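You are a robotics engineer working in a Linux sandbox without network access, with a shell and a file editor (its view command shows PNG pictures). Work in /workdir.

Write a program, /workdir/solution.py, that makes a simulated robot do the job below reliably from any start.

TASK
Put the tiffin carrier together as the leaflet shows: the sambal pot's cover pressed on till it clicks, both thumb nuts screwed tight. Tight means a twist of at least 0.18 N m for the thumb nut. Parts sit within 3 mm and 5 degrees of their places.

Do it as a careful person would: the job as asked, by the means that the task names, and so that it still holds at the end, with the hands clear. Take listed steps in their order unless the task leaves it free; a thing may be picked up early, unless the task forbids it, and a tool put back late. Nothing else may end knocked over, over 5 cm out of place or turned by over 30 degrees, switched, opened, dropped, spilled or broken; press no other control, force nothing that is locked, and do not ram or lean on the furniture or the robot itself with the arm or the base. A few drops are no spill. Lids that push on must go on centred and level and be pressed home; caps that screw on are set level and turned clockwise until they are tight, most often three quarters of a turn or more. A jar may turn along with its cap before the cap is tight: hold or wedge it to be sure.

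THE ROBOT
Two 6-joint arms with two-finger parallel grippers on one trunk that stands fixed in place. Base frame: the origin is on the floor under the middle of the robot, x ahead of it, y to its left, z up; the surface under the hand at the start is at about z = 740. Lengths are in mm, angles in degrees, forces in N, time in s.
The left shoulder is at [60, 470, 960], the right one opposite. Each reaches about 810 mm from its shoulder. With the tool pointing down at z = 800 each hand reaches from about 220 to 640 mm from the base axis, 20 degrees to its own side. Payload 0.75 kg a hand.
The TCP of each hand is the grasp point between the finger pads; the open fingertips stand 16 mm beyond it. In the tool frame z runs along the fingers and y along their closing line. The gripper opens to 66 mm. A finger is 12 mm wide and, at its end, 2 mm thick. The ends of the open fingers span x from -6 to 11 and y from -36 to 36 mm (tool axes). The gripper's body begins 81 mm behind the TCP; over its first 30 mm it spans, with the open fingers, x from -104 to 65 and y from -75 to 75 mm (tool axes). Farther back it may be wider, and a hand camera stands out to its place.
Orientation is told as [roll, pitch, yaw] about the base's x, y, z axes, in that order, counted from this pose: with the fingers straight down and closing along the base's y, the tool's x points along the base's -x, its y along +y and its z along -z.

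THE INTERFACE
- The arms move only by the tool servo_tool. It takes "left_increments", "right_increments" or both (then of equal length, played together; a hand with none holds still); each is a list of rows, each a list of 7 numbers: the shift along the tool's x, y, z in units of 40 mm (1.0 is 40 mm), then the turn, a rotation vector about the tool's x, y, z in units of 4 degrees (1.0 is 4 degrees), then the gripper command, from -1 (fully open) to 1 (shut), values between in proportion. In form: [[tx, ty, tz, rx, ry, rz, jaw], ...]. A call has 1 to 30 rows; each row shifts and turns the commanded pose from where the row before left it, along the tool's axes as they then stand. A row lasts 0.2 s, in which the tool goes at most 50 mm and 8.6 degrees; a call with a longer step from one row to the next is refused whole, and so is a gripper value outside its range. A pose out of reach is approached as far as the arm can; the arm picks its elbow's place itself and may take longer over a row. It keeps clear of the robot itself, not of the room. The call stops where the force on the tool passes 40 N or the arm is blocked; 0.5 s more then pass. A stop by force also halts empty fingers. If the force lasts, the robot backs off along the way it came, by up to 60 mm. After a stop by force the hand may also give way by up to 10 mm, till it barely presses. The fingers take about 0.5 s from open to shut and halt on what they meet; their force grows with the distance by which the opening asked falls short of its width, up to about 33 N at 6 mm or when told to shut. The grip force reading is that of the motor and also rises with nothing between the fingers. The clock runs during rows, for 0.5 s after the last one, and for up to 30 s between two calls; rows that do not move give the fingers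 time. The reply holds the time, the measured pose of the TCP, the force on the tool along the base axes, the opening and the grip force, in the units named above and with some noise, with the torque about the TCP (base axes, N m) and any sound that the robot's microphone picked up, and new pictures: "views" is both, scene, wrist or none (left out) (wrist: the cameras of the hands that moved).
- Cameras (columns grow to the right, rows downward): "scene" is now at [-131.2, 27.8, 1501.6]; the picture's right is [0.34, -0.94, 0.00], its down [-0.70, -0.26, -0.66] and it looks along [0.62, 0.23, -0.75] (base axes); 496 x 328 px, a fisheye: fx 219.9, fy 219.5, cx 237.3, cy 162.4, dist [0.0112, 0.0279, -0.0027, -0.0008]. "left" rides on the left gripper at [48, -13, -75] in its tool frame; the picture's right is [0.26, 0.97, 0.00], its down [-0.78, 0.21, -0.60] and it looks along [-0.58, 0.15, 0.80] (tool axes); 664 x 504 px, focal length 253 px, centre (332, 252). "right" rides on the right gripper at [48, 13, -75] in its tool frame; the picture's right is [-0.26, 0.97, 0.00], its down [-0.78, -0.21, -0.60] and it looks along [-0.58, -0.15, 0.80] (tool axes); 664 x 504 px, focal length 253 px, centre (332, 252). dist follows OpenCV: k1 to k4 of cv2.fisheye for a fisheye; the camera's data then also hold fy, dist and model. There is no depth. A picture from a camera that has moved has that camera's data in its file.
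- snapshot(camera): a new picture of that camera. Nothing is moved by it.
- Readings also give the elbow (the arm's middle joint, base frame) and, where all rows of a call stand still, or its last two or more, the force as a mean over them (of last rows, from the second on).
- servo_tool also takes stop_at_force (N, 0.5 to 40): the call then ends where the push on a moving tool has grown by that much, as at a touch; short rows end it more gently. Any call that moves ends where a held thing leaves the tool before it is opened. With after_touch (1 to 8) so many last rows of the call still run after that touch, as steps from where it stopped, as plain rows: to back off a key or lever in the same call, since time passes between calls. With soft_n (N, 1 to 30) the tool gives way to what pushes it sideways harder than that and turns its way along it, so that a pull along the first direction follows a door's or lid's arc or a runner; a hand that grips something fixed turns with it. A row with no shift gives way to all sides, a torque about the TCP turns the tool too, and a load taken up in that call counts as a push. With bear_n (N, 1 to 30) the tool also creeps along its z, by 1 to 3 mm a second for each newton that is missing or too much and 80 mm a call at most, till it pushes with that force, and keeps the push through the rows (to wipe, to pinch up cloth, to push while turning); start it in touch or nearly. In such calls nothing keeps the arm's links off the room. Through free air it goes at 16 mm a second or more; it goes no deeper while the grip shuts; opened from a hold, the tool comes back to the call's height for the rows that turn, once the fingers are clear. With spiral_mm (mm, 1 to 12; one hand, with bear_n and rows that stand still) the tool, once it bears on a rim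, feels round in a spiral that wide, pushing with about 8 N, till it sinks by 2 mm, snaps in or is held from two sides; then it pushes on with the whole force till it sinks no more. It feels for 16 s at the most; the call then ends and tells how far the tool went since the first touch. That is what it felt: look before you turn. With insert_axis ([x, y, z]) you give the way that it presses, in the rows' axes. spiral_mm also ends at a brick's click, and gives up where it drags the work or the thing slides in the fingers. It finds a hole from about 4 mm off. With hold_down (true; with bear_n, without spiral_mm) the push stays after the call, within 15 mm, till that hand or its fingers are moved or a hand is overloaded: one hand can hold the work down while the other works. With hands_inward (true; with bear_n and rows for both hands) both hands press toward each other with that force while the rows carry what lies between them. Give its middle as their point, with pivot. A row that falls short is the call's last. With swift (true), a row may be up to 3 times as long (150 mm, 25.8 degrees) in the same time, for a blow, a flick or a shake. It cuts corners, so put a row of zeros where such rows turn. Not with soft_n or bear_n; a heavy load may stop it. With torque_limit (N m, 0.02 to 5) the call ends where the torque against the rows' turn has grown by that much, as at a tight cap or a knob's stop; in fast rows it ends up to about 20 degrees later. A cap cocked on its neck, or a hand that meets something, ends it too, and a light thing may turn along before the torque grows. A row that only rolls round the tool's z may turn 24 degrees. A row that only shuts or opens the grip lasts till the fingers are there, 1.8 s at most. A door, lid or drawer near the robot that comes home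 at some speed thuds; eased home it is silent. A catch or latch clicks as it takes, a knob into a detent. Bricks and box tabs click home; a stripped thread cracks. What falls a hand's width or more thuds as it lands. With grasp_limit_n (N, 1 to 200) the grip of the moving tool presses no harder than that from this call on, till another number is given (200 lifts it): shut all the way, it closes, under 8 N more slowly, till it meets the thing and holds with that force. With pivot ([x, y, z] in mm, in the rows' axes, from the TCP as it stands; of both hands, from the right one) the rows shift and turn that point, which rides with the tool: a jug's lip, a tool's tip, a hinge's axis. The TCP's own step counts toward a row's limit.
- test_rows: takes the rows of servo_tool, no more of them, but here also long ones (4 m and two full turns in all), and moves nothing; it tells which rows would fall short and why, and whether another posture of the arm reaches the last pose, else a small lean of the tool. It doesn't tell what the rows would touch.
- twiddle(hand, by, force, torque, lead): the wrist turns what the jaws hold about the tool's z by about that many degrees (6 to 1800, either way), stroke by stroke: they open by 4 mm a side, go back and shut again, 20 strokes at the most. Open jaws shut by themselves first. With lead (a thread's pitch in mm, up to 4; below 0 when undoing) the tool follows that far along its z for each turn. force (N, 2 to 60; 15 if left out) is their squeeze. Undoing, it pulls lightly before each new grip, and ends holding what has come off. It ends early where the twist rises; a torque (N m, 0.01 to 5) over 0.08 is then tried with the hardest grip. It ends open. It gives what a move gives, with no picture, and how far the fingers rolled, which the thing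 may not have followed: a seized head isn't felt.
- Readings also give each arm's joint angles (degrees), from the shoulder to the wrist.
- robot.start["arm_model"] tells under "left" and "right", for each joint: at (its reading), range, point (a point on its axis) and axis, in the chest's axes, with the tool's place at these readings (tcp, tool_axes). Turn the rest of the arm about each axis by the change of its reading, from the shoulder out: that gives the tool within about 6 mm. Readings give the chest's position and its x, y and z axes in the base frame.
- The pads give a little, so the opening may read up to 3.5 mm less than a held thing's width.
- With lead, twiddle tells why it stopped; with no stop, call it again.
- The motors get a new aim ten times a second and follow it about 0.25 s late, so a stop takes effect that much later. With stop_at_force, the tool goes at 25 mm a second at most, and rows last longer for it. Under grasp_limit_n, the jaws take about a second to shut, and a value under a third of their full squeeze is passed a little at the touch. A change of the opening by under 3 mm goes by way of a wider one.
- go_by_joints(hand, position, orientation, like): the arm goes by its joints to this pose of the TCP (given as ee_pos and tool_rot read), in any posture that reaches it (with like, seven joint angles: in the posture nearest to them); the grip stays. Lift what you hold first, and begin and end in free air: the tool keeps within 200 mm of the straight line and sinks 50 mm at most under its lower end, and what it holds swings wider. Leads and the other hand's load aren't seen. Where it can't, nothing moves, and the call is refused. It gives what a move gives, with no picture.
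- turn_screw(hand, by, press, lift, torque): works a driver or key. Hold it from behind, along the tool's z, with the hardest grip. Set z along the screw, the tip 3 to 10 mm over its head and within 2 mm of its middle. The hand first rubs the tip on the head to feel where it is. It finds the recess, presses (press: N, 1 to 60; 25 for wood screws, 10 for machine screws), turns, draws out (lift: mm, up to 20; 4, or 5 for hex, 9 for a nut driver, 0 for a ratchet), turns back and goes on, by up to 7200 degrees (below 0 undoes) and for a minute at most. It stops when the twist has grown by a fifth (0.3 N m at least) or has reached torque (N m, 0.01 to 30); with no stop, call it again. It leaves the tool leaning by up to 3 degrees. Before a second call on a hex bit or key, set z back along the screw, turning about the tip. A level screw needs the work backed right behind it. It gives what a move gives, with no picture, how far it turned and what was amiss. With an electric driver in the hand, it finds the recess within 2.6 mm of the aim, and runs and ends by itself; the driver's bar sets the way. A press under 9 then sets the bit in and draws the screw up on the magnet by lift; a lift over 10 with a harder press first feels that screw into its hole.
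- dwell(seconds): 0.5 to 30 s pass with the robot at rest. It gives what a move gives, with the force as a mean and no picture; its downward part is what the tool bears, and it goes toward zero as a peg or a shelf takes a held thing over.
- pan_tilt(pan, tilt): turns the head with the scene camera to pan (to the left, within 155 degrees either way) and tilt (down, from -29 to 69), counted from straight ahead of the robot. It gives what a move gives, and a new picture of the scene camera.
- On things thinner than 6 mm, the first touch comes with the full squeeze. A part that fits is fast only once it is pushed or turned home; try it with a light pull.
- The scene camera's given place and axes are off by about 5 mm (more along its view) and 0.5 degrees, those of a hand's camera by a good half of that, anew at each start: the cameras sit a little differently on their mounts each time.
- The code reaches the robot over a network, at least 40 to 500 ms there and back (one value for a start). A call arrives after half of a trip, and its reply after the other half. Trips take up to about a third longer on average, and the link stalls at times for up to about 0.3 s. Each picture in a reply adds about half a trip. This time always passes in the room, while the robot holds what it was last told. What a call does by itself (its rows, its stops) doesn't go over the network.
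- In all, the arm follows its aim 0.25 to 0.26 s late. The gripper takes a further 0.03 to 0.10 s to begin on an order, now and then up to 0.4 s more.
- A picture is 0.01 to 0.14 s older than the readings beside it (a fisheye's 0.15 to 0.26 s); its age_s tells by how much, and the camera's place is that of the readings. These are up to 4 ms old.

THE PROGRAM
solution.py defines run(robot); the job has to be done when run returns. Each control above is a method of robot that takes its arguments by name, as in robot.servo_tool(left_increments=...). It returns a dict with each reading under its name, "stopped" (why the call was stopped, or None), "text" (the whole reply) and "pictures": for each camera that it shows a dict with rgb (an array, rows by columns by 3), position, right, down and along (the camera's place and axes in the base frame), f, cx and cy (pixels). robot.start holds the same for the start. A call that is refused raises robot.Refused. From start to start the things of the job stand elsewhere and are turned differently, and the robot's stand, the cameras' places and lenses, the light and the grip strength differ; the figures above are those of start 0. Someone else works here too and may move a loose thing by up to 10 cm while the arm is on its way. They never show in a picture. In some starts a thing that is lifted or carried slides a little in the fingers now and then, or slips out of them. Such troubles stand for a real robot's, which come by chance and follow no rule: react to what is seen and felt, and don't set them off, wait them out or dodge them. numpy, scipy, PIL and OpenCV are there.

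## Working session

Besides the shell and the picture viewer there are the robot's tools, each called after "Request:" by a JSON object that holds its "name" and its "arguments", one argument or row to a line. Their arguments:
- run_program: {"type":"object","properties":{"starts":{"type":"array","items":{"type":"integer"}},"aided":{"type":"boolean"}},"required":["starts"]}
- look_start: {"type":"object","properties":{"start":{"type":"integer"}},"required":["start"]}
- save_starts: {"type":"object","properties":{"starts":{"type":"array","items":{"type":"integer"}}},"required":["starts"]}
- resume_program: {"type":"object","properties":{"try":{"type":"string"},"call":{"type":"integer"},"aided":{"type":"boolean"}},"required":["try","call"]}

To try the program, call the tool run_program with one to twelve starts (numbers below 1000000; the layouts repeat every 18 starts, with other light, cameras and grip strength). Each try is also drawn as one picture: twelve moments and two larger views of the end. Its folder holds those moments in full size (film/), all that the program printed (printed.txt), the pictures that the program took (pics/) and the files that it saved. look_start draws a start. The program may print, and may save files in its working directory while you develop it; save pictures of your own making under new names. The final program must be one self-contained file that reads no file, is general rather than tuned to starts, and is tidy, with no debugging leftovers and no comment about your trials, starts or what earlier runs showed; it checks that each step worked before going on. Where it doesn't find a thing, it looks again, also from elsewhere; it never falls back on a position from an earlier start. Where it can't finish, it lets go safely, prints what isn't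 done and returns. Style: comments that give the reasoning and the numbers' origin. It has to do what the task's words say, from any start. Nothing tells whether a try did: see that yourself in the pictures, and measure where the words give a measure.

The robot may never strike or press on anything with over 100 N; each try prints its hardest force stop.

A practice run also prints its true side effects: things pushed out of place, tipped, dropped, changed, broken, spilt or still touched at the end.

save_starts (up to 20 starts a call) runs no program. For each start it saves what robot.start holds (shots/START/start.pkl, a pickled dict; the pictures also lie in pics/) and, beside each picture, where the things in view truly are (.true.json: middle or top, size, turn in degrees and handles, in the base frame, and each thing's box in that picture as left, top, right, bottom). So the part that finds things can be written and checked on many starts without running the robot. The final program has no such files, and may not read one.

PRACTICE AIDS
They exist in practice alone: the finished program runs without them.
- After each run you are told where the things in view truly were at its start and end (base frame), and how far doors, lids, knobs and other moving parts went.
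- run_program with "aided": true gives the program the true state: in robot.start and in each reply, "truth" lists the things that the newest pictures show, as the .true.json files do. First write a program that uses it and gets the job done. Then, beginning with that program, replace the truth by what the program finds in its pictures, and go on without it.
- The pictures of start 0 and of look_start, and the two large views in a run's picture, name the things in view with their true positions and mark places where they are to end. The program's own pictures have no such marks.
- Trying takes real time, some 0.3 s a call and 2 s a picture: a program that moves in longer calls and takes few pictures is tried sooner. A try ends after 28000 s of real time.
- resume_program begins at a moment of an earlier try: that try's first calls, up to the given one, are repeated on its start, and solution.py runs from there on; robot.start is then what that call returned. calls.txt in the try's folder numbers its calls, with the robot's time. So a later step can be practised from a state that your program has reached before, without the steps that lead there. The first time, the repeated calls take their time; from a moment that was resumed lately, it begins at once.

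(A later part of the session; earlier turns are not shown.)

```bash
cd /workdir; ls; ls src dev runs; wc -l src/*.py; cat /tmp/dryA.txt | tail -40
```

```text
dev
pics
runs
shots
solution.py
src
start0
tl.py
dev:
__pycache__
aid.py
base.py
build.py
cal.py
dry.py
fit.py
geo.py
h.py
kin.py
mods.py
mont.py
odd.sh
probe1.py
probe2.py
probe3.py
probe4.py
probe5.py
probe6.py
probe7.py
show.py
zoom.py

runs:
002_start5
003_start4
004_start4
005_start13
005_start2
006_start0
006_start1
006_start10
006_start11
006_start2
006_start3
006_start4
006_start5
006_start6
006_start7
006_start8
006_start9
007_start12
007_start13
007_start14
007_start15
007_start16
007_start17
008_start4
008_start9
009_start1
009_start10
009_start4
010_start0
010_start1
010_start2
010_start4
011_start0
011_start1
011_start4
012_start0
012_start1
012_start2
012_start4
013_start2
014_start2
015_start2
016_start0
016_start1
016_start2
016_start3
016_start4
016_start6
016_start7
016_start8
017_start2

src:
10_space.py
20_arm.py
30_things.py
40_vision.py
50_room.py
70_handling.py
80_job.py
  129 src/10_space.py
  188 src/20_arm.py
  289 src/30_things.py
  301 src/40_vision.py
  290 src/50_room.py
  247 src/70_handling.py
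  230 src/80_job.py
 1674 total
5 93s 278 calls ["site [330.  70. 740.] 35.0 ['thumb nut']", 'aside thumb nut [490. 315. 744.] left'] ['File "<string>", line 1779, in run', 'Trouble: there is no place to move the tiffin handle to']
6 169s 568 calls ["site [330.   0. 740.] -35.0 ['pink tiffin tier']", 'aside pink tiffin tier [ 385. -270.  744.] right', 'aside sambal pot [445. 180. 744.] left', 'aside thumb nut [ 520. -345.  744.] right'] []
7 204s 555 calls ["site [330.   0. 740.] 35.0 ['sambal pot cover']", 'aside sambal pot cover [280. 150. 740.] left', 'aside thumb nut [ 475. -225.  744.] right'] []
8 192s 517 calls ['site [330.   0. 740.] 35.0 []'] []
9 177s 558 calls ["site [330.   0. 740.] 35.0 ['thumb nut']", 'aside thumb nut [ 460. -225.  744.] right', 'aside thumb nut [445. 210. 744.] left'] []
10 148s 303 calls ["site [380.  20. 740.] 45.0 ['sambal pot']", 'aside sambal pot [280.  90. 740.] left', 'aside thumb nut [280. -75. 740.] right'] ['File "<string>", line 1780, in run', 'Trouble: there is no clear way for the right arm']
11 162s 582 calls ["site [330.   0. 740.] 35.0 ['sambal pot cover']", 'aside sambal pot cover [ 490. -210.  744.] right', 'aside sambal pot [505. 300. 744.] left', 'aside thumb nut [ 385. -210.  744.] right'] []
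12 164s 567 calls ['site [330.   0. 740.] 35.0 []', 'aside sambal pot [ 460. -255.  744.] right', 'aside thumb nut [ 505. -330.  744.] right', 'aside thumb nut [445. 195. 744.] left'] []
```

```bash
cd /workdir; cat src/10_space.py src/20_arm.py
```

```text
import functools
import itertools
import re

import cv2
import numpy as np
from scipy.linalg import block_diag, cho_factor, cho_solve
from scipy.spatial import cKDTree
from scipy.spatial.distance import cdist
from scipy.spatial.transform import Rotation

# ----------------------------------------------------------------------------
# Poses: 4 x 4 matrices, mm.  A twist is a shift (mm) and a rotation vector (rad).
# ----------------------------------------------------------------------------


class Trouble(Exception):
    """A step did not work out; the text says what was seen or felt."""


def pose(turn=np.eye(3), place=(0, 0, 0)):
    T = np.eye(4)
    T[:3, :3], T[:3, 3] = turn, place
    return T


def shift(x=0, y=0, z=0):
    return pose(place=(x, y, z))


def about(axis, degrees):
    """A turn about axis 0, 1 or 2 (x, y or z)."""
    c, s = np.cos(np.radians(degrees)), np.sin(np.radians(degrees))
    i, j = (axis + 1) % 3, (axis + 2) % 3
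    T = np.eye(4)
    T[i, i], T[i, j], T[j, i], T[j, j] = c, -s, s, c
    return T


def inverse(T):
    return pose(T[:3, :3].T, -T[:3, :3].T @ T[:3, 3])


def apply(T, points):
    return np.asarray(points, float) @ T[:3, :3].T + T[:3, 3]


def from_twist(twist):
    return pose(cv2.Rodrigues(np.array(twist[3:], float))[0], twist[:3])


def to_twist(T):
    return np.r_[T[:3, 3], Rotation.from_matrix(T[:3, :3]).as_rotvec()]


def adjoint(T):
    """Carries a small twist from T's own axes to those that T is given in."""
    R, (x, y, z) = T[:3, :3], T[:3, 3]
    A = np.zeros((6, 6))
    A[:3, :3] = A[3:, 3:] = R
    A[:3, 3:] = np.array([[0, -z, y], [z, 0, -x], [-y, x, 0]]) @ R
    return A


def spread(mm, degrees):
    """The standard deviations of a twist; each part is one number or three."""
    return np.r_[np.ones(3) * mm, np.ones(3) * np.radians(degrees)]


def heading(T):
    return np.degrees(np.arctan2(T[1, 0] - T[0, 1], T[0, 0] + T[1, 1]))


def tilt(T):
    """The angle between T's z and the vertical, up or down."""
    return np.degrees(np.arccos(min(abs(T[2, 2]), 1)))


def level(T):
    return shift(*T[:3, 3]) @ about(2, heading(T))


def unit(v):
    return v / (np.linalg.norm(v, axis=-1, keepdims=True) + 1e-12)


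# ----------------------------------------------------------------------------
# The arms' kinematics.  Link lengths and ranges are those of robot.start's
# arm model; joints turn about z, y, y, x, y, x of the link before them.
# ----------------------------------------------------------------------------

AXES = (2, 1, 1, 0, 1, 0)
UPPER_ARM, FOREARM, HAND = np.array([59.55, 0, 300]), 300.0, 199.74
LINKS = [shift(), shift(*UPPER_ARM), shift(FOREARM), shift(), shift(), shift(HAND) @ about(1, 90)]
# The wrist stays bent one way, off its singular straight posture, and the
# elbow stays 14 degrees short of straight, so that corrections have room.
JOINT_RANGE = np.array([[-130, 130], [-70, 68], [-65, 80], [-110, 110], [12, 120], [-170, 170]])
DOWN = about(1, 180)  # the tool at roll, pitch, yaw = 0


def joint_frames(shoulder, q):
    """The frame of each joint, and last that of the TCP."""
    frames, T = [], shift(*shoulder)
    for axis, angle, link in zip(AXES, q, LINKS):
        frames.append(T @ about(axis, angle))
        T = frames[-1] @ link
    return frames + [T]


def joints_for(shoulder, T):
    """The joint angles that give the TCP this pose, elbow up; None if too far."""
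    x, y, z = T[:3, 3] - HAND * T[:3, 2] - shoulder
    upper, far = np.linalg.norm(UPPER_ARM), np.linalg.norm([x, y, z])
    if not 50 < far < upper + FOREARM:
        return None
    crook = np.arctan2(UPPER_ARM[0], UPPER_ARM[2])
    rise = np.arcsin(z / far) + np.arccos((upper ** 2 + far ** 2 - FOREARM ** 2) / (2 * upper * far))
    elbow = np.arccos((upper ** 2 + FOREARM ** 2 - far ** 2) / (2 * upper * FOREARM))
    q = np.degrees([np.arctan2(y, x), np.pi / 2 - rise - crook, np.pi / 2 + crook - elbow])
    M = (about(2, q[0]) @ about(1, q[1] + q[2])).T[:3, :3] @ T[:3, :3] @ about(1, -90)[:3, :3]
    wrist = np.arctan2(M[1, 0], -M[2, 0]), np.arccos(np.clip(M[0, 0], -1, 1)), np.arctan2(M[0, 1], M[0, 2])
    return np.r_[q, np.degrees(wrist)]


def jacobian(shoulder, q):
    """The twist, in base axes about the base's origin, for a degree of each joint."""
    frames = np.array(joint_frames(shoulder, q)[:6])
    axes = frames[range(6), :3, AXES]
    return np.radians(np.c_[np.cross(frames[:, :3, 3], axes), axes].T)


# ----------------------------------------------------------------------------
# Moving an arm
# ----------------------------------------------------------------------------

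OPEN = 66.0
# A moving joint trails its command by this many degrees (its friction over its
# stiffness), and gravity pulls the shoulder and elbow down by the second set.
# Both were measured by driving each joint to and fro.
DEAD_BAND = np.array([0.23, 0.7, 0.38, 0.12, 0.1, 0.36])
SAG = np.array([0, -0.9, -0.55, 0, 0, 0])
STIFFNESS = np.radians([43, 265, 227, 10.4, 37, 10.4])   # N m for a degree, from the force readings against the lag


class Arm:
    """One arm.  All poses and joint angles are true ones: readings plus `offset`."""

    def __init__(self, robot, side):
        self.robot, self.side = robot, side
        self.sign = 1 if side == "left" else -1
        self.shoulder = np.array([60.0, 470.0 * self.sign, 960.0])
        self.offset = np.zeros(6)      # true minus read joint angles, found by Adjustment
        self.sag = SAG.copy()          # command minus reading in the middle of the dead band
        self.opening = OPEN            # as commanded
        self.held = self.grip = None   # the thing in the hand and its pose in tool axes
        self.other, self.heard = None, []
        self.take_reading(robot.start)
        self.command = self.reading.copy()
        picture = robot.start["pictures"][side]
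        self.focal, self.size = picture["f"], np.array(np.shape(picture["rgb"])[1::-1])
        self.middle = np.array([picture["cx"], picture["cy"]]) - 0.5  # as a pixel's index
        self.told_mount = inverse(self.tcp_at(self.reading)) @ camera_pose(picture)
        self.mount = self.told_mount.copy()

    def take_reading(self, reply):
        turn = Rotation.from_euler("xyz", reply[self.side + "_tool_rot"], degrees=True).as_matrix()
        self.reading = joints_for(self.shoulder, pose(turn, reply[self.side + "_ee_pos"]) @ DOWN)
        self.width = reply[self.side + "_grip_width"]
        self.reply = reply

    @property
    def q(self):
        return self.reading + self.offset

    @property
    def tcp(self):
        return self.tcp_at(self.q)

    def tcp_at(self, q):
        return joint_frames(self.shoulder, q)[-1]

    def reach(self, T, spare=0):
        """The joint angles for this pose if they lie `spare` degrees within range."""
        q = joints_for(self.shoulder, T)
        if q is not None and np.all(np.abs(q - self.offset - JOINT_RANGE.mean(1)) < np.ptp(JOINT_RANGE, axis=1) / 2 - spare):
            return q
        return None

    def anchor(self):
        """Rows are steps from the robot's own aim.  Only this call tells where that aim is."""
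        self.command = self.reading + self.sag
        T = self.tcp_at(self.command)
        angles = Rotation.from_matrix((T @ DOWN)[:3, :3]).as_euler("xyz", degrees=True)
        self.take_reading(self.robot.go_by_joints(hand=self.side, position=T[:3, 3].tolist(), orientation=angles.tolist(),
                                                  like=list(self.reply[self.side + "_joint angles"])))

    def send(self, rows, **options):
        """Plays rows, each a twist and the fingers' opening."""
        rows = [[*map(float, twist / spread(40, 4)), 1 - 2 * opening / OPEN] for twist, opening in rows]
        for first in range(0, len(rows), 30):
            reply = self.robot.servo_tool(**{self.side + "_increments": rows[first:first + 30]}, **options)
            self.take_reading(reply)
            self.other.take_reading(reply)
            self.heard += re.findall("heard: (.*)", reply["text"])
            if reply["stopped"] or "out of reach" in reply["text"]:
                self.anchor()
                raise Trouble(f"the {self.side} arm was stopped: {reply['stopped'] or 'it fell short'}")

    def play(self, commands, rest=0):
        """Sends joint commands as rows of a length that is allowed, and `rest` rows that stand still."""
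        steps = []
        for a, b in zip([self.command, *commands], commands):
            twist = to_twist(inverse(self.tcp_at(a)) @ self.tcp_at(b))
            count = int(max(np.linalg.norm(twist[:3]) / 45, np.degrees(np.linalg.norm(twist[3:])) / 8)) + 1
            poses = [self.tcp_at(c) for c in np.linspace(a, b, count + 1)]
            steps += [to_twist(inverse(u) @ v) for u, v in zip(poses, poses[1:])]
        self.send([(step, self.opening) for step in steps + [np.zeros(6)] * rest])
        if len(commands):
            self.command = commands[-1]

    def wind(self, *moves):
        """Each move sets the fingers' opening and then rolls the hand clockwise by so many
        degrees.  The arm follows a row late, so the fingers wait for a row that stands still."""
        rows = []
        for self.opening, degrees in moves:
            count = int(abs(degrees) / 23) + 1
            rows += [(spread(0, (0, 0, turn)), self.opening) for turn in [0, *[degrees / count] * count, 0]]
            self.command = self.command + [0, 0, 0, 0, 0, degrees]
        self.send(rows)

    @property
    def wound(self):
        """The N m by which the last joint is wound up, its own friction included."""
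        return STIFFNESS[5] * (self.command[5] - self.reading[5])

    def follow(self, way, pace=30, touching=False):
        """Goes through these joint angles, at most `pace` mm and a fifth as many degrees a row.

        A joint that is to turn is led by its dead band, so that it starts at once and
        ends on the spot; one that is to stay is put in the band's middle, where the
        noise of its aim does not stir it.  In free air the lag that is left shows the sag."""
        commands = []
        for a, b in zip([self.q, *way], way):
            sense = np.sign(b - a) * (np.abs(b - a) > 0.02)
            probes = [self.tcp_at(a + (b - a) * t) for t in np.linspace(0, 1, 7)]
            size = np.max([np.linalg.norm(to_twist(inverse(u) @ v).reshape(2, 3), axis=1)
                           for u, v in zip(probes, probes[1:])], axis=0) * 6
            count = int(max(size[0], 5 * np.degrees(size[1])) / pace) + 1
            commands += [a + (b - a) * (k + 1) / count - self.offset + self.sag + DEAD_BAND * sense for k in range(count)]
        self.play(commands, rest=1)
        if not touching:
            lag = self.command - self.reading - self.sag - DEAD_BAND * sense
            self.sag = self.sag + 0.5 * np.abs(sense) * np.clip(lag, -1, 1)

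    def go(self, way):
        """Goes through these joint angles and stops at each, so that no corner is cut."""
        for q in way:
            if np.abs(q - self.q).max() > 0.3:
                self.follow([q])

    def miss(self, goal, point=(0, 0, 0)):
        """How far a point of the tool is from its place at the goal, and the turn left."""
        now = self.tcp
        return np.r_[apply(goal, point) - apply(now, point), to_twist(goal @ inverse(now))[3:]]

    def line(self, start, goal, step=15):
        """Joint angles along the straight way between two poses; None if out of reach."""
        twist = to_twist(inverse(start) @ goal)
        count = int(np.linalg.norm(twist[:3]) / step) + 1
        way = [joints_for(self.shoulder, start @ from_twist(twist * (k + 1) / count)) for k in range(count)]
        return None if any(q is None for q in way) else np.array(way)

    def steer(self, goal, point=(0, 0, 0), pace=15, touching=False):
        """One straight move to the goal.

        The three big joints stick and cannot be turned by a hair.  Where that would
        be needed they stay, and the wrist, which follows better, brings `point`
        (tool axes) to its place sideways and sets the heading."""
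        way = self.line(self.tcp, goal)
        if way is None:
            raise Trouble(f"a place is out of the {self.side} arm's reach")
        turn = way[-1] - self.q
        change = np.where((np.abs(turn) < [0.1, 0.2, 0.25, 0, 0, 0]), -turn, 0)
        J = (adjoint(shift(*-apply(goal, point))) @ jacobian(self.shoulder, way[-1]))[[0, 1, 5]] * [[1], [1], [100]]
        change[3:] = -np.linalg.solve(J[:, 3:].T @ J[:, 3:] + 0.02 * np.eye(3), J[:, 3:].T @ J @ change)
        self.follow(list(way + change * (np.arange(len(way))[:, None] + 1) / len(way)), pace, touching)

    def settle(self, goal, point=(0, 0, 0), within=0.5, height=2.0, touching=False):
        """Steers till the point is `within` so many mm sideways and `height` in height.
        A move scatters by about 0.8 mm sideways and 2.5 mm in height, so this takes a few."""
        for _ in range(10):
            miss = self.miss(goal, point)
            if max(np.hypot(*miss[:2]), 60 * abs(miss[5]), 25 * np.hypot(*miss[3:5])) < within and abs(miss[2]) < height:
                return
            self.steer(goal, point, touching=touching)

    def drop_of(self, mm, point):
        """The turn of the shoulder alone that lowers a point of the tool by so many mm."""
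        reach = np.hypot(*(apply(self.tcp, point) - self.shoulder)[:2])
        return np.array([0, np.degrees(mm / reach), 0, 0, 0, 0])

    def push(self, newtons, point):
        """Presses straight down with a point of the tool that is in touch.  Each joint is
        sent ahead by what it yields under that load, so nothing is pushed sideways."""
        levers = np.degrees(adjoint(shift(*-apply(self.tcp, point))) @ jacobian(self.shoulder, self.q))[2] / 1000
        lead = -newtons * levers / STIFFNESS
        lead += np.clip(lead, -DEAD_BAND, DEAD_BAND)
        self.play(list(np.linspace(self.command, self.reading + self.sag + lead, 5)[1:]), rest=2)

    def set_opening(self, opening):
        self.opening = float(np.clip(opening, 0, OPEN))
        self.play([], rest=3)


def camera_pose(picture):
    u, _, v = np.linalg.svd(np.transpose([picture["right"], picture["down"], picture["along"]]))
    return pose(u @ v, picture["position"])
```

```bash
cd /workdir; cat src/30_things.py
```

```text
# ----------------------------------------------------------------------------
# The things.  Each has its own axes: the origin in the middle of its foot, z up,
# x along its lugs or its length.  The sizes were measured in pictures taken
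# from several sides with calibrated cameras.
#
# An outline is a list of edges; an edge is rows of: a point, the direction along
# the edge, the direction outward, and its shade (+1: lighter outside, -1: darker
# outside, 0: either).  Outlines depend on `eye`, the camera's place in those axes.
# ----------------------------------------------------------------------------

TABLE, TRAY_FLOOR = 740.0, 744.0
ROD_X, ROD_TOP = 69.0, 168.8


def circle(radius, z, count, shade=0, x=0, arc=(0, 360)):
    angle = np.radians(arc[0] + (arc[1] - arc[0]) * (np.arange(count) + 0.5) / count)
    c, s, zero = np.cos(angle), np.sin(angle), np.zeros(count)
    return np.array([x + radius * c, radius * s, zero + z, -s, c, zero, c, s, zero, zero + shade]).T


def facing(edge, eye):
    return np.sum((eye - edge[:, :3]) * edge[:, 6:9], axis=1) > 0


def near_half(edge, eye):
    return edge[facing(edge, eye)]


def band(radius, z_near, z_far, count, eye, shade=0):
    """The outline of a short upright band: at one height in front, at another behind."""
    edge = circle(radius, z_far, count, shade)
    edge[facing(edge, eye), 2] = z_near
    return edge


def stroke(a, b, count, outward=(0, 0, 1), shade=0):
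    a, b = np.array(a, float), np.array(b, float)
    points = a + (b - a) * (np.arange(count)[:, None] + 0.5) / count
    return np.c_[points, np.tile([*unit(b - a), *outward, shade], (count, 1))]


def flanks(a, b, radius, count, eye, shade=0):
    """The two lines that bound a cylinder from a to b, as seen from the eye."""
    a, b = np.array(a, float), np.array(b, float)
    along = unit(b - a)
    toward = eye - a - along * ((eye - a) @ along)
    lean = min(radius / np.linalg.norm(toward), 0.99)
    across = np.sqrt(1 - lean ** 2) * np.cross(along, unit(toward))
    return np.vstack([stroke(a + radius * out, b + radius * out, count, out, shade)
                      for out in (lean * unit(toward) + across, lean * unit(toward) - across)])


def both_ends(edges):
    """These edges and their twins, half a turn about z."""
    return [np.vstack([edge, edge * [-1, -1, 1, -1, -1, 1, -1, -1, 1, 1]]) for edge in edges]


def both_sides(edge):
    return np.vstack([edge, edge * [1, -1, 1, 1, -1, 1, 1, -1, 1, 1]])


def lug_eyes(z):
    return both_ends([circle(9.55, z, 16, 0, ROD_X, (-125, 125)), circle(3.97, z, 12, 0, ROD_X),
                      both_sides(stroke((56, 6.9, z), (61, 6.9, z), 2))])


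def tier_outline(eye):
    """The dark blue band round the rim, the foot and flanks of the wall, the two eyes."""
    return [band(52.3, 51, 48.7, 60, eye, -1), band(55, 48.8, 51, 60, eye), near_half(circle(54.5, 5.8, 40), eye),
            flanks((0, 0, 10), (0, 0, 42), 54.5, 6, eye), *lug_eyes(47.4)]


def lid_outline(eye):
    return [circle(55.1, 9.1, 70, -1), near_half(circle(10.05, 9.4, 20, 1), eye),
            flanks((0, 0, 10), (0, 0, 23), 10.05, 4, eye, 1), *lug_eyes(10.5)]


def frame_outline(eye):
    lug = [both_sides(stroke((56, 10.6, 3.4), (79, 10.6, 3.4), 6, (0, 1, 0))),
           stroke((79.9, -9, 3.4), (79.9, 9, 3.4), 6, (1, 0, 0))]
    # The rods mirror what is round them; their threaded ends show better.
    rods = [edge for x in (ROD_X, -ROD_X) for edge in (
        flanks((x, 0, 8), (x, 0, 152), 2.87, 20, eye), flanks((x, 0, 155), (x, 0, 167), 2.95, 8, eye),
        circle(2, 168.8, 10, 0, x), near_half(circle(2.95, 154.5, 8, 0, x), eye))]
    return [circle(51.85, 9.3, 50), circle(55, 9.3, 50), *both_ends(lug), *rods]


def handle_outline(eye):
    end = [circle(9.55, 5, 20, 0, ROD_X, (-125, 125)), circle(3.47, 5, 12, 1, ROD_X),
           both_sides(stroke((38, 7.9, 2.1), (60, 7.9, 2.1), 5, (0, 1, 0))),
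           stroke((33.2, -7, 49.5), (33.2, 7, 49.5), 4, (1, 0, 0)), stroke((30.3, -7, 49.5), (30.3, 7, 49.5), 4, (-1, 0, 0)),
           both_sides(stroke((33.2, 7.7, 8), (33.2, 7.7, 46), 5, (0, 1, 0)))]
    return [flanks((-26, 0, 42), (26, 0, 42), 8.8, 14, eye), *both_ends(end)]


def pot_outline(eye):
    return [circle(20.24, 30, 36, 1), circle(22.1, 30, 36, -1), near_half(circle(21.9, 1.3, 24), eye),
            flanks((0, 0, 4), (0, 0, 26), 21.9, 4, eye)]


def cover_outline(eye):
    return [circle(25.1, 10.6, 48), near_half(circle(25, 0, 48), eye), flanks((0, 0, 1), (0, 0, 10), 25, 2, eye)]


def nut_outline(eye):
    return [circle(12.6, 15.8, 32), circle(3.07, 15.8, 12, 1), near_half(circle(12.55, 3.8, 24), eye),
            flanks((0, 0, 5), (0, 0, 14), 12.55, 4, eye)]


def divider_outline(eye):
    """The plate's outline; its thickness shows on the side that is turned away."""
    front = 1.55 * np.sign(eye[1])
    ends = [stroke((x, y, 4), (x, y, 33), 8, (x / 50.15, 0, 0)) for x in (50.15, -50.15)
            for y in [-front if eye[0] / x > 1 else front]]
    return [stroke((-47, -front, 37), (47, -front, 37), 20, (0, -front, 0)),
            stroke((-47, front, 37), (47, front, 37), 20, (0, front, 0)),
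            stroke((-47, front, 0.4), (47, front, 0.4), 16, (0, 0, -1)), *ends]


def tray_outline(rim):
    def outline(eye):
        edges = np.vstack(both_ends([stroke((150, -135, rim), (150, 135, rim), 30, (1, 0, 0), 1),
                                     stroke((-125, 160, rim), (125, 160, rim), 30, (0, 1, 0), 1)]))
        edges[facing(edges, eye), 2] = 0
        return [edges]
    return outline


def leaflet_outline(eye):
    """The printed face, which leans back from its lower edge, the y axis."""
    return [stroke((0, -205, 0), (0, 205, 0), 40, (-1, 0, 0), -1),
            both_sides(stroke((2, 210, 5), (60, 210, 165), 14, (0, 1, 0), -1))]


def twice(*boxes):
    return [*boxes, *[(-x1, -x0, -y1, -y0, z0, z1) for x0, x1, y0, y1, z0, z1 in boxes]]


class Kind:
    """A shape.  Its body is rings (x, inner and outer radius, z from, z to), upright
    on the x axis, and boxes (x, y and z, each from and to)."""

    def __init__(self, outline, rings=(), boxes=(), is_round=False):
        self.outline, self.is_round = outline, is_round
        self.rings, self.boxes = np.reshape(rings, (-1, 5)), np.reshape(boxes, (-1, 6))
        # Points on the body for keeping the hands off it, closer together than a finger is wide.
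        points = []
        for x, inner, outer, low, high in self.rings:
            for z in np.linspace(high, low, int((high - low) / 9) + 2):
                points.append(circle(outer, z, int(outer) + 3, x=x)[:, :3])
            points += [circle(r, high, int(r) + 1, x=x)[:, :3] for r in np.arange(inner, outer - 2, 12)]
        for box in self.boxes:
            points.append(list(itertools.product(*[np.linspace(a, b, int((b - a) / 8) + 2) for a, b in box.reshape(3, 2)])))
        self.points = np.vstack(points)
        self.radius, self.height = np.hypot(*self.points[:, :2].T).max(), self.points[:, 2].max()

    def edges(self, eye):
        return np.vstack(self.outline(eye))

    def hides(self, points, eye, grow):
        """Which points the body, grown by so many mm, hides from the eye."""
        ray = eye - points + 1e-9
        low, high = self.boxes[:, None, ::2] - grow, self.boxes[:, None, 1::2] + grow
        a, b = (low - points) / ray, (high - points) / ray
        hidden = (np.minimum(a, b).max(2).clip(0) < np.maximum(a, b).min(2).clip(None, 1)).any(0)
        x, inner, outer, low, high = self.rings.T[:, :, None]
        a, b = (low - grow - points[:, 2]) / ray[:, 2], (high + grow - points[:, 2]) / ray[:, 2]
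        enter, leave = np.minimum(a, b).clip(0), np.maximum(a, b).clip(None, 1)
        # Between those heights the ray's distance from the axis must pass through the ring's width.
        dx, dy = points[:, 0] - x, points[:, 1]
        closest = np.clip(-(dx * ray[:, 0] + dy * ray[:, 1]) / (ray[:, 0] ** 2 + ray[:, 1] ** 2), enter, leave)
        first, least, last = (np.hypot(dx + t * ray[:, 0], dy + t * ray[:, 1]) for t in (enter, closest, leave))
        return hidden | ((enter < leave) & (least < outer + grow) & (np.maximum(first, last) > inner - grow)).any(0)


def lugs(low, high):
    return [(x, 4, 9.5, low, high) for x in (ROD_X, -ROD_X)], twice((55, 61, -6.9, 6.9, low, high))


def tier(rings=(), boxes=()):
    eyes, necks = lugs(43.5, 47.4)
    return Kind(tier_outline, [(0, 52.3, 54.5, 4, 51), (0, 0, 51.5, 0, 4), *eyes, *rings], [*necks, *boxes])


def tray(rim):
    return Kind(tray_outline(rim), boxes=twice((145, 150, -160, 160, 0, rim), (-150, 150, 155, 160, 0, rim)))


FRAME = Kind(frame_outline, [(0, 51.85, 55, 0, 9.3), (0, 0, 52, 0, 3.6), (ROD_X, 0, 2.9, 3, 168), (-ROD_X, 0, 2.9, 3, 168)],
             twice((55, 79.9, -10.6, 10.6, 0, 3.4)))
SLOTTED_TIER = tier(boxes=twice((-5.3, 5.3, 43, 52, 4, 35)))
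PLAIN_TIER = tier()
SEATED_TIER = tier(rings=[(0, 22.56, 26.2, 4, 12.1)])
LID = Kind(lid_outline, [(0, 0, 55, 0, 9.1), (0, 0, 10, 9, 25), *lugs(7, 10.5)[0]], lugs(7, 10.5)[1])
HANDLE = Kind(handle_outline, [(x, 3.5, 9.3, 0, 5) for x in (ROD_X, -ROD_X)],
              [(-30, 30, -6.2, 6.2, 35.8, 48.2), *twice((30.3, 33.2, -7.7, 7.7, 0, 49.5), (33, 60, -7.9, 7.9, 0, 2.1))])
POT = Kind(pot_outline, [(0, 20.2, 22, 1.3, 30), (0, 0, 20, 0, 2)], is_round=True)
COVER = Kind(cover_outline, [(0, 0, 25, 0, 10.6)], is_round=True)
NUT = Kind(nut_outline, [(0, 3, 12.55, 3.8, 15.8), (0, 3, 6, 0, 4)], is_round=True)
DIVIDER = Kind(divider_outline, boxes=[(-50.15, 50.15, -1.55, 1.55, 0.4, 37)])
TIER_TRAY, LID_TRAY = tray(14), tray(11)
LEAFLET = Kind(leaflet_outline, boxes=[(z * 0.364, z * 0.364 + 1, -210, 210, z, z + 1) for z in range(1, 266, 12)])


class Thing:
    def __init__(self, name, kind):
        self.name, self.kind = name, kind
        self.stay = None       # where it is now; None while it is not found
        self.holder = None     # the arm that holds it
        self.seat = None       # its pose in the frame's axes, once it is fitted

    @property
    def pose(self):
        return self.holder.tcp @ self.holder.grip if self.holder else self.stay.pose


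class Stay:
    """A spell in which a thing stands still: its pose, and what is known of it without
    pictures.  That is `guess`, in the axes of the stay `base` if it rides on another thing,
    and `doubt`, given as standard deviations or as a covariance in its own axes."""

    def __init__(self, guess, doubt, base=None):
        self.guess, self.base = guess.copy(), base
        self.doubt = doubt if doubt.ndim == 2 else np.diag(doubt ** 2)
        self.pose = self.expected.copy()

    @property
    def expected(self):
        return self.base.pose @ self.guess if self.base else self.guess


# ----------------------------------------------------------------------------
# The hand's body, in tool axes: blocks that taper from one rectangle (z, x from,
# x to, y from, y to) to another.  The task gives its span; the finer shape is
# from pictures of one hand taken by the other.
# ----------------------------------------------------------------------------

FINGER = [(16, -2, 10, 0, 2.5), (-35, -20, 24, 0, 24), (-48, -26, 33, 0, 27), (-76, -24, 30, 0, 27)]


class Body:
    """Convex blocks, each as its corners and its six outward planes."""

    def __init__(self, blocks):
        self.corners = np.array([[(x, y, z) for z, x0, x1, y0, y1 in block for x in (x0, x1) for y in (y0, y1)]
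                                 for block in blocks], float)
        a, b, c = (self.corners[:, k] for k in ([0, 4, 0, 2, 0, 1], [1, 5, 1, 3, 2, 3], [2, 6, 4, 6, 4, 5]))
        normals = unit(np.cross(b - a, c - a))
        self.normals = normals * np.sign(np.sum(normals * (a - self.corners.mean(1, keepdims=True)), 2, keepdims=True))
        self.offsets = np.sum(self.normals * a, 2, keepdims=True)

    def points(self):
        """A grid of points through each block, 20 mm apart at most."""
        grids = []
        for corners in self.corners:
            x, y, z = (np.c_[np.linspace(1, 0, n), np.linspace(0, 1, n)] for n in (np.ptp(corners, axis=0) / 20).astype(int) + 2)
            grids.append(np.einsum("ai,bj,ck,ijkd->abcd", z, x, y, corners.reshape(2, 2, 2, 3)).reshape(-1, 3))
        return np.vstack(grids)

    def distance(self, points):
        """From each block to each point; a little too small off the corners."""
        return (self.normals @ points.T - self.offsets).max(1)

    def hides(self, points, eye, grow):
        here = self.normals @ points.T - self.offsets - grow
        rate = self.normals @ (eye - points).T + 1e-9
        enter = np.where(rate < 0, -here / rate, 0).max(1).clip(0)
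        leave = np.where(rate > 0, -here / rate, 1).min(1).clip(None, 1)
        return (enter < leave).any(0)


def block(x0, x1, y0, y1, z0, z1):
    return (z0, x0, x1, y0, y1), (z1, x0, x1, y0, y1)


def fingers(opening):
    return [[(z, x0, x1, side * (y0 + opening / 2), side * (y1 + opening / 2)) for z, x0, x1, y0, y1 in pair]
            for side in (1, -1) for pair in zip(FINGER, FINGER[1:])]


def hand_body(sign, opening):
    return Body(fingers(opening) + [
        block(-20, 26, -75, 75, -75, -103),                          # the fingers' rail
        block(-105, 34, -24, 24, -85, -140),                         # the motor and its bracket
        block(28, 64, -13 * sign - 12, -13 * sign + 12, -70, -95),   # the camera
        block(-42, 42, -42, 42, -130, -240)])                        # the wrist
```

```bash
cd /workdir; cat src/40_vision.py
```

```text
# ----------------------------------------------------------------------------
# Seeing: outlines are fitted to the edges in the hand cameras' pictures
# ----------------------------------------------------------------------------


def sample(image, places):
    """The image's values at these (column, row) places, an array of three axes."""
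    return cv2.remap(image, places.astype(np.float32), None, cv2.INTER_LINEAR, borderMode=cv2.BORDER_REPLICATE)


def doubled(v):
    """Directions at twice their angle: the two sides of a thin line then add up."""
    return np.stack([v[..., 0] ** 2 - v[..., 1] ** 2, 2 * v[..., 0] * v[..., 1]], -1)


ODDNESS = 0.004   # a pose five standard deviations from the guess must match a tenth better
FEWEST = 12       # a fit needs so many points of the outline: twice as many as it has unknowns


class View:
    """What a hand's camera has before it at these joint readings."""

    def __init__(self, arm, reading, arms):
        self.arm, self.reading = arm, reading
        self.slip = np.zeros(6)  # what the calibration leaves over, in camera axes
        self.screens = [(other, other.reading.copy(), hand_body(other.sign, other.width))
                        for other in arms if other is not arm]
        self.fingers = Body(fingers(arm.width))

    @property
    def camera(self):
        return self.arm.tcp_at(self.reading + self.arm.offset) @ self.arm.mount @ from_twist(self.slip)

    def project(self, points):
        """Pixels for points in camera axes."""
        return self.arm.middle + self.arm.focal * points[..., :2] / np.maximum(points[..., 2:], 1)

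    def shows(self, points, others):
        """Which points (base axes) lie in the picture, not behind a hand or one of `others`."""
        camera = self.camera
        eye, local = camera[:3, 3], apply(inverse(camera), points)
        pixels = self.project(local)
        free = (local[:, 2] > 15) & np.all((pixels > 4) & (pixels < self.arm.size - 5), axis=1)
        bodies = [(camera @ inverse(self.arm.mount), self.fingers, 0.5)]
        bodies += [(arm.tcp_at(reading + arm.offset), body, 1) for arm, reading, body in self.screens]
        rays = unit(points - eye)
        for other in others:
            # Only things near a line of sight are worth the full test.
            toward = other.pose[:3, 3] - eye
            if np.any(toward @ toward - (rays @ toward) ** 2 < other.kind.radius ** 2 + other.kind.height ** 2):
                bodies.append((other.pose, other.kind, 0.5))
        for T, body, grow in bodies:
            if free.any():
                back = inverse(T)
                free[free] = ~body.hides(apply(back, points[free]), apply(back, eye), grow)
        return free

    def edges_of(self, kind, T, others):
        """The outline's points that can be seen with the thing at T, and their share of it."""
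        eye = apply(inverse(T), self.camera[:3, 3])
        edges = kind.edges(eye)
        edges = edges[~kind.hides(edges[:, :3], eye, -0.6)]
        free = self.shows(apply(T, edges[:, :3]), others)
        return edges[free], free.sum() / max(len(free), 1)

    def trace(self, edges, seen):
        """For edge points of a thing at `seen` (camera axes): their pixels, the normals
        there, and how the pixels move with a twist of the thing in its own axes."""
        points = apply(seen, edges[:, :3])
        lens = np.zeros((len(edges), 2, 3))
        lens[:, 0, 0] = lens[:, 1, 1] = 1
        lens[:, :, 2] = -points[:, :2] / points[:, 2:]
        lens = lens @ seen[:3, :3] * (self.arm.focal / points[:, 2])[:, None, None]
        along, outward = (np.einsum("nij,nj->ni", lens, edges[:, k:k + 3]) for k in (3, 6))
        normals = unit(along)[:, ::-1] * [1, -1]
        normals *= np.where(np.sum(normals * outward, 1, keepdims=True) < 0, -1, 1)
        return self.project(points), normals, np.concatenate([lens, np.cross(edges[:, None, :3], lens)], 2)

    def tempered(self, rows, kind, seen):
        """Sums up a fit's rows (a twist's six columns first) in six rows, and weakens them:
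        blur and the model's own errors shift whole edges by some 0.1 pixels or mm,
        which no number of points averages out.  That tells most on the distance."""
        rows, eye = np.linalg.qr(rows, mode="r")[:6], inverse(seen)[:3, 3]
        bias = np.hypot(0.07, 0.1 * np.linalg.norm(eye) / self.arm.focal)
        floor = np.diag(np.r_[[0.6 * bias] * 3, [bias / kind.radius] * 3] ** 2)
        floor[:3, :3] += np.outer(eye, eye) * (bias / kind.radius) ** 2
        return np.linalg.solve(np.linalg.cholesky(np.eye(6) + rows[:, :6] @ floor @ rows[:, :6].T), rows)

    def foresee(self, thing, others):
        """The weights that a Sighting of the thing would have, with edges found to a pixel."""
        edges, _ = self.edges_of(thing.kind, thing.pose, others)
        if len(edges) < 2 * FEWEST:
            return np.zeros((6, 6))
        seen = inverse(self.camera) @ thing.pose
        _, normals, moves = self.trace(edges, seen)
        return self.tempered(np.einsum("ni,nij->nj", normals, moves), thing.kind, seen)


class Picture(View):
    def __init__(self, arm, data, arms):
        super().__init__(arm, joints_for(arm.shoulder, camera_pose(data) @ inverse(arm.told_mount)), arms)
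        self.rgb, self.sightings = np.asarray(data["rgb"]), []
        self._image = self._slopes = self._blurred = None

    @property
    def image(self):
        """Evenly exposed, with the shadows lifted and the grain smoothed."""
        if self._image is None:
            bright = np.percentile(self.rgb[::4, ::4].max(2), 80)
            self._image = cv2.GaussianBlur(190 * (self.rgb.astype(np.float32) / np.float32(bright)) ** 0.8, (0, 0), 0.7)
        return self._image

    @property
    def slopes(self):
        """The direction of each pixel's edge, toward the light side; short where it is faint."""
        if self._slopes is None:
            soft = cv2.GaussianBlur(self.image, (0, 0), 1.0)
            both = np.stack([cv2.Sobel(soft, -1, 1, 0), cv2.Sobel(soft, -1, 0, 1)], 3) / 8
            strongest = np.take_along_axis(both, (both ** 2).sum(3).argmax(2)[:, :, None, None], 2)[:, :, 0]
            self._slopes = strongest / np.sqrt((strongest ** 2).sum(2, keepdims=True) + 2.5 ** 2)
        return self._slopes

    def shelve(self):
        self._image = self._slopes = self._blurred = None

    def agreement(self, pixels, normals, shades, blur=0):
        """Up to 1: how well the picture's edges run with the outline's, within 2 ** blur pixels."""
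        if not blur:
            cosine = np.sum(sample(self.slopes, pixels) * normals, -1)
            return np.where(cosine * shades < 0, 0, cosine ** 2)
        if not self._blurred:
            self._blurred = [doubled(self.slopes)]
            for _ in range(3):
                self._blurred.append(1.5 * cv2.pyrDown(self._blurred[-1]))
        return np.sum(sample(self._blurred[blur], pixels / 2 ** blur) * doubled(normals), -1).clip(-0.2, 1)

    def nearest_edges(self, pixels, normals, shades, reach):
        """How far along each normal the best edge within `reach` pixels lies, and its contrast."""
        steps = np.arange(-reach - 1, reach + 1.01, 0.5)
        line = pixels[:, None] + steps[:, None] * normals[:, None]
        profile = sum(sample(self.image, line + k * normals[:, None, ::-1] * [1, -1]) for k in (-1, 0, 1)) / 3
        change = profile[:, 2:] - profile[:, :-2]
        contrast = np.where(shades[:, None] * change.sum(2) < 0, 0, np.linalg.norm(change, axis=2))
        left, peak, right = contrast[:, :-2], contrast[:, 1:-1], contrast[:, 2:]
        merit = np.sqrt(peak) * ((peak > left) & (peak >= right)) * np.exp(-0.5 * (steps[2:-2] / reach) ** 2)
        best = np.arange(len(pixels)), merit.argmax(1)
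        left, peak, right = left[best], peak[best], right[best]
        between = np.clip(0.5 * (left - right) / (left - 2 * peak + right - 1e-9), -1, 1)
        return steps[2:-2][best[1]] + 0.5 * between, peak * (merit[best] > 0)


def hunt(picture, kind, T, doubt, others, rng):
    """The pose within the doubt (a covariance, own axes) whose outline lies best on edges.

    A swarm of poses is bred from its best members, first on blurred edges, then on sharper ones."""
    edges, _ = picture.edges_of(kind, T, others)
    if len(edges) < FEWEST:
        return T
    edges, seen = edges[::len(edges) // 110 + 1], inverse(picture.camera) @ T
    _, normals, moves = picture.trace(edges, seen)
    slopes, belief = np.einsum("ni,nij->nj", normals, moves), np.linalg.inv(doubt)
    stiffness = slopes.T @ slopes / len(slopes)   # a twist's mean square shift of the edges
    coarsest = int(np.clip(np.log2(np.sqrt(np.sum(stiffness * doubt)) / 1.5), 0, 3))
    swarm = rng.standard_normal((600, 6)) @ np.linalg.cholesky(doubt).T * rng.uniform(0, 1.5, (600, 1))
    for blur in np.repeat(np.arange(coarsest, -1, -1), 3):
        turns = seen[:3, :3] @ Rotation.from_rotvec(swarm[:, 3:]).as_matrix()
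        pixels = picture.project(edges[:, :3] @ turns.transpose(0, 2, 1) + apply(seen, swarm[:, :3])[:, None])
        merit = picture.agreement(pixels, normals, edges[:, 9], blur).mean(1) - ODDNESS * np.sum(swarm @ belief * swarm, 1)
        best = swarm[np.argsort(-merit)[:24]]
        step = np.linalg.cholesky(np.linalg.inv(6 * stiffness / 4 ** blur + 4 * belief))
        swarm = np.vstack([best, np.repeat(best, 10, axis=0) + rng.standard_normal((240, 6)) @ step.T * rng.uniform(0.3, 2, (240, 1))])
    return T @ from_twist(best[0])


class Sighting:
    """One thing's outline fitted in one picture, beginning at the pose `start`.

    `seen` is its pose in camera axes.  A further twist of it in its own axes has
    the misfit `weights @ twist - target`, in standard deviations.  `match` is the
    share of the outline in view that lies on an edge, `share` how much is in view."""

    def __init__(self, picture, kind, start, guess, doubt, others):
        self.picture, self.pose, self.match, self.merit = picture, start, 0.0, -np.inf
        camera, belief = picture.camera, np.linalg.inv(doubt)
        for turn, reach in enumerate((2.5, 2, 1.5, 1.5)):
            if turn % 2 == 0:
                edges, self.share = picture.edges_of(kind, self.pose, others)
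            if len(edges) < FEWEST:
                return
            self.seen, away = inverse(camera) @ self.pose, to_twist(inverse(guess) @ self.pose)
            pixels, normals, moves = picture.trace(edges, self.seen)
            gaps, contrast = picture.nearest_edges(pixels, normals, edges[:, 9], reach)
            slopes, twist = np.einsum("ni,nij->nj", normals, moves), np.zeros(6)
            for k in range(4):
                # A clear edge is found to about 0.3 pixels; stray ones count for less and less.
                trust = np.clip(contrast / 12, 0, 1) * (contrast > 2.5) / 0.3 ** 2
                trust /= 1 + ((gaps - slopes @ twist) / max(0.3, reach / (2 + k))) ** 2
                twist = np.linalg.solve(slopes.T * trust @ slopes + belief, slopes.T * trust @ gaps - belief @ away)
            self.pose = self.pose @ from_twist(twist)
        aligned = picture.agreement((pixels + gaps[:, None] * normals)[None], normals, 0)[0] > 0.3
        # Close to the lens the model's own errors of 0.2 mm are more than a pixel.
        near = np.maximum(0.75, 0.25 * np.linalg.norm(moves[:, 0, :3], axis=1))
        self.hits = (np.abs(gaps - slopes @ twist) < near) & (contrast > 2.5) & aligned
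        self.match = self.hits.mean()
        self.merit = self.match - ODDNESS * (away + twist) @ belief @ (away + twist)
        rows = picture.tempered(np.c_[slopes, gaps] * np.sqrt(trust)[:, None], kind, self.seen)
        self.weights, self.target = rows[:, :6], rows[:, 6]
        self.stay, self.misfit = None, None

    @property
    def is_good(self):
        return self.match > 0.55 and self.merit > 0.45


def best_sighting(picture, kind, guess, doubt, others, rng):
    """Fits from the guess itself and from up to three hunts; a very good fit ends it early."""
    best = Sighting(picture, kind, guess, guess, doubt, others)
    for _ in range(3):
        if best.merit > 0.85 or best.share < 0.02:
            break
        found = Sighting(picture, kind, hunt(picture, kind, guess, doubt, others, rng), guess, doubt, others)
        again = np.abs(apply(found.pose, kind.points[::20]) - apply(best.pose, kind.points[::20])).max() < 1
        best = max(best, found, key=lambda sighting: sighting.merit)
        if again:
            break
    return best


# What is not known of an arm at the start: the task gives 2 to 6 degrees for the
# tool, made up by the joints' zeros, and some mm and 0.3 degrees for the camera.
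CALIBRATION_DOUBT = np.r_[1.5, 1, 1, 3, 2, 3, spread((2.5, 2.5, 3.5), 0.3)]
SLIP_DOUBT = spread(0.3, 0.1)


class Adjustment:
    """One round of least squares over each arm's joint offsets and camera mount, each
    picture's slip and each stay's pose.  It moves them all to what best explains the
    sightings, and then tells how sure they are."""

    def __init__(self, arms, pictures, stays):
        stays = [*stays, *[s.stay for picture in pictures for s in picture.sightings]]
        stays = list(dict.fromkeys(stays + [stay.base for stay in stays if stay.base]))
        self.slots, self.size = {}, 0
        for item in [*arms, *pictures, *stays]:
            self.slots[item] = self.size + np.arange(12 if item in arms else 6)
            self.size += len(self.slots[item])
        normal, pull = np.zeros((self.size, self.size)), np.zeros(self.size)

        def add(items, rows, misfit, weight):
            slot = self.slot(items)
            normal[np.ix_(slot, slot)] += rows.T @ weight @ rows
            pull[slot] -= rows.T @ weight @ misfit

        for arm in arms:
            away = np.r_[arm.offset, to_twist(inverse(arm.told_mount) @ arm.mount)]
            add([arm], np.eye(12), away, np.diag(CALIBRATION_DOUBT ** -2))
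        for stay in stays:
            # A thing may lean on a rim or a peg, so a guess that is far off loses its weight.
            away = to_twist(inverse(stay.expected) @ stay.pose)
            weight = np.linalg.inv(stay.doubt + np.diag(away ** 2) / 4)
            if stay.base:
                add([stay, stay.base], np.c_[np.eye(6), -adjoint(inverse(stay.guess))], away, weight)
            else:
                add([stay], np.eye(6), away, weight)
        for picture in pictures:
            add([picture], np.eye(6), picture.slip, np.diag(SLIP_DOUBT ** -2))
            for s, (local, slopes) in zip(picture.sightings, self.links(picture, [s.stay for s in picture.sightings])):
                misfit = s.weights @ to_twist(inverse(s.seen) @ local) - s.target
                # A sighting counts in full at first, and less if it then stays at odds with the rest.
                s.misfit = 0 if s.misfit is None else misfit @ misfit
                add([picture.arm, picture, s.stay], s.weights @ slopes, misfit, np.eye(6) / (1 + s.misfit / 25))
        self.factor = cho_factor(normal, check_finite=False)
        step = cho_solve(self.factor, pull, check_finite=False)
        for arm in arms:
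            arm.offset = arm.offset + step[self.slots[arm]][:6]
            arm.mount = arm.mount @ from_twist(step[self.slots[arm]][6:])
        for picture in pictures:
            picture.slip = picture.slip + step[self.slots[picture]]
        for stay in stays:
            stay.pose = stay.pose @ from_twist(step[self.slots[stay]])

    def slot(self, items):
        return np.concatenate([self.slots[item] for item in items])

    @staticmethod
    def links(picture, stays):
        """Each stay's pose in camera axes, and how that moves with the unknowns of arm, picture and stay."""
        arm, back = picture.arm, inverse(picture.camera)
        slopes = np.c_[adjoint(back) @ jacobian(arm.shoulder, picture.reading + arm.offset), np.eye(6), np.eye(6)]
        return [(back @ stay.pose, np.c_[-adjoint(inverse(back @ stay.pose)) @ slopes, np.eye(6)]) for stay in stays]

    def covariance(self, *items):
        slot = self.slot(items)
        return cho_solve(self.factor, 1.0 * (np.arange(self.size)[:, None] == slot), check_finite=False)[slot]

    def doubt(self, picture, stay):
        """How unsure a stay's pose is as this camera sees it."""
        _, slopes = self.links(picture, [stay])[0]
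        return slopes @ self.covariance(picture.arm, picture, stay) @ slopes.T
```

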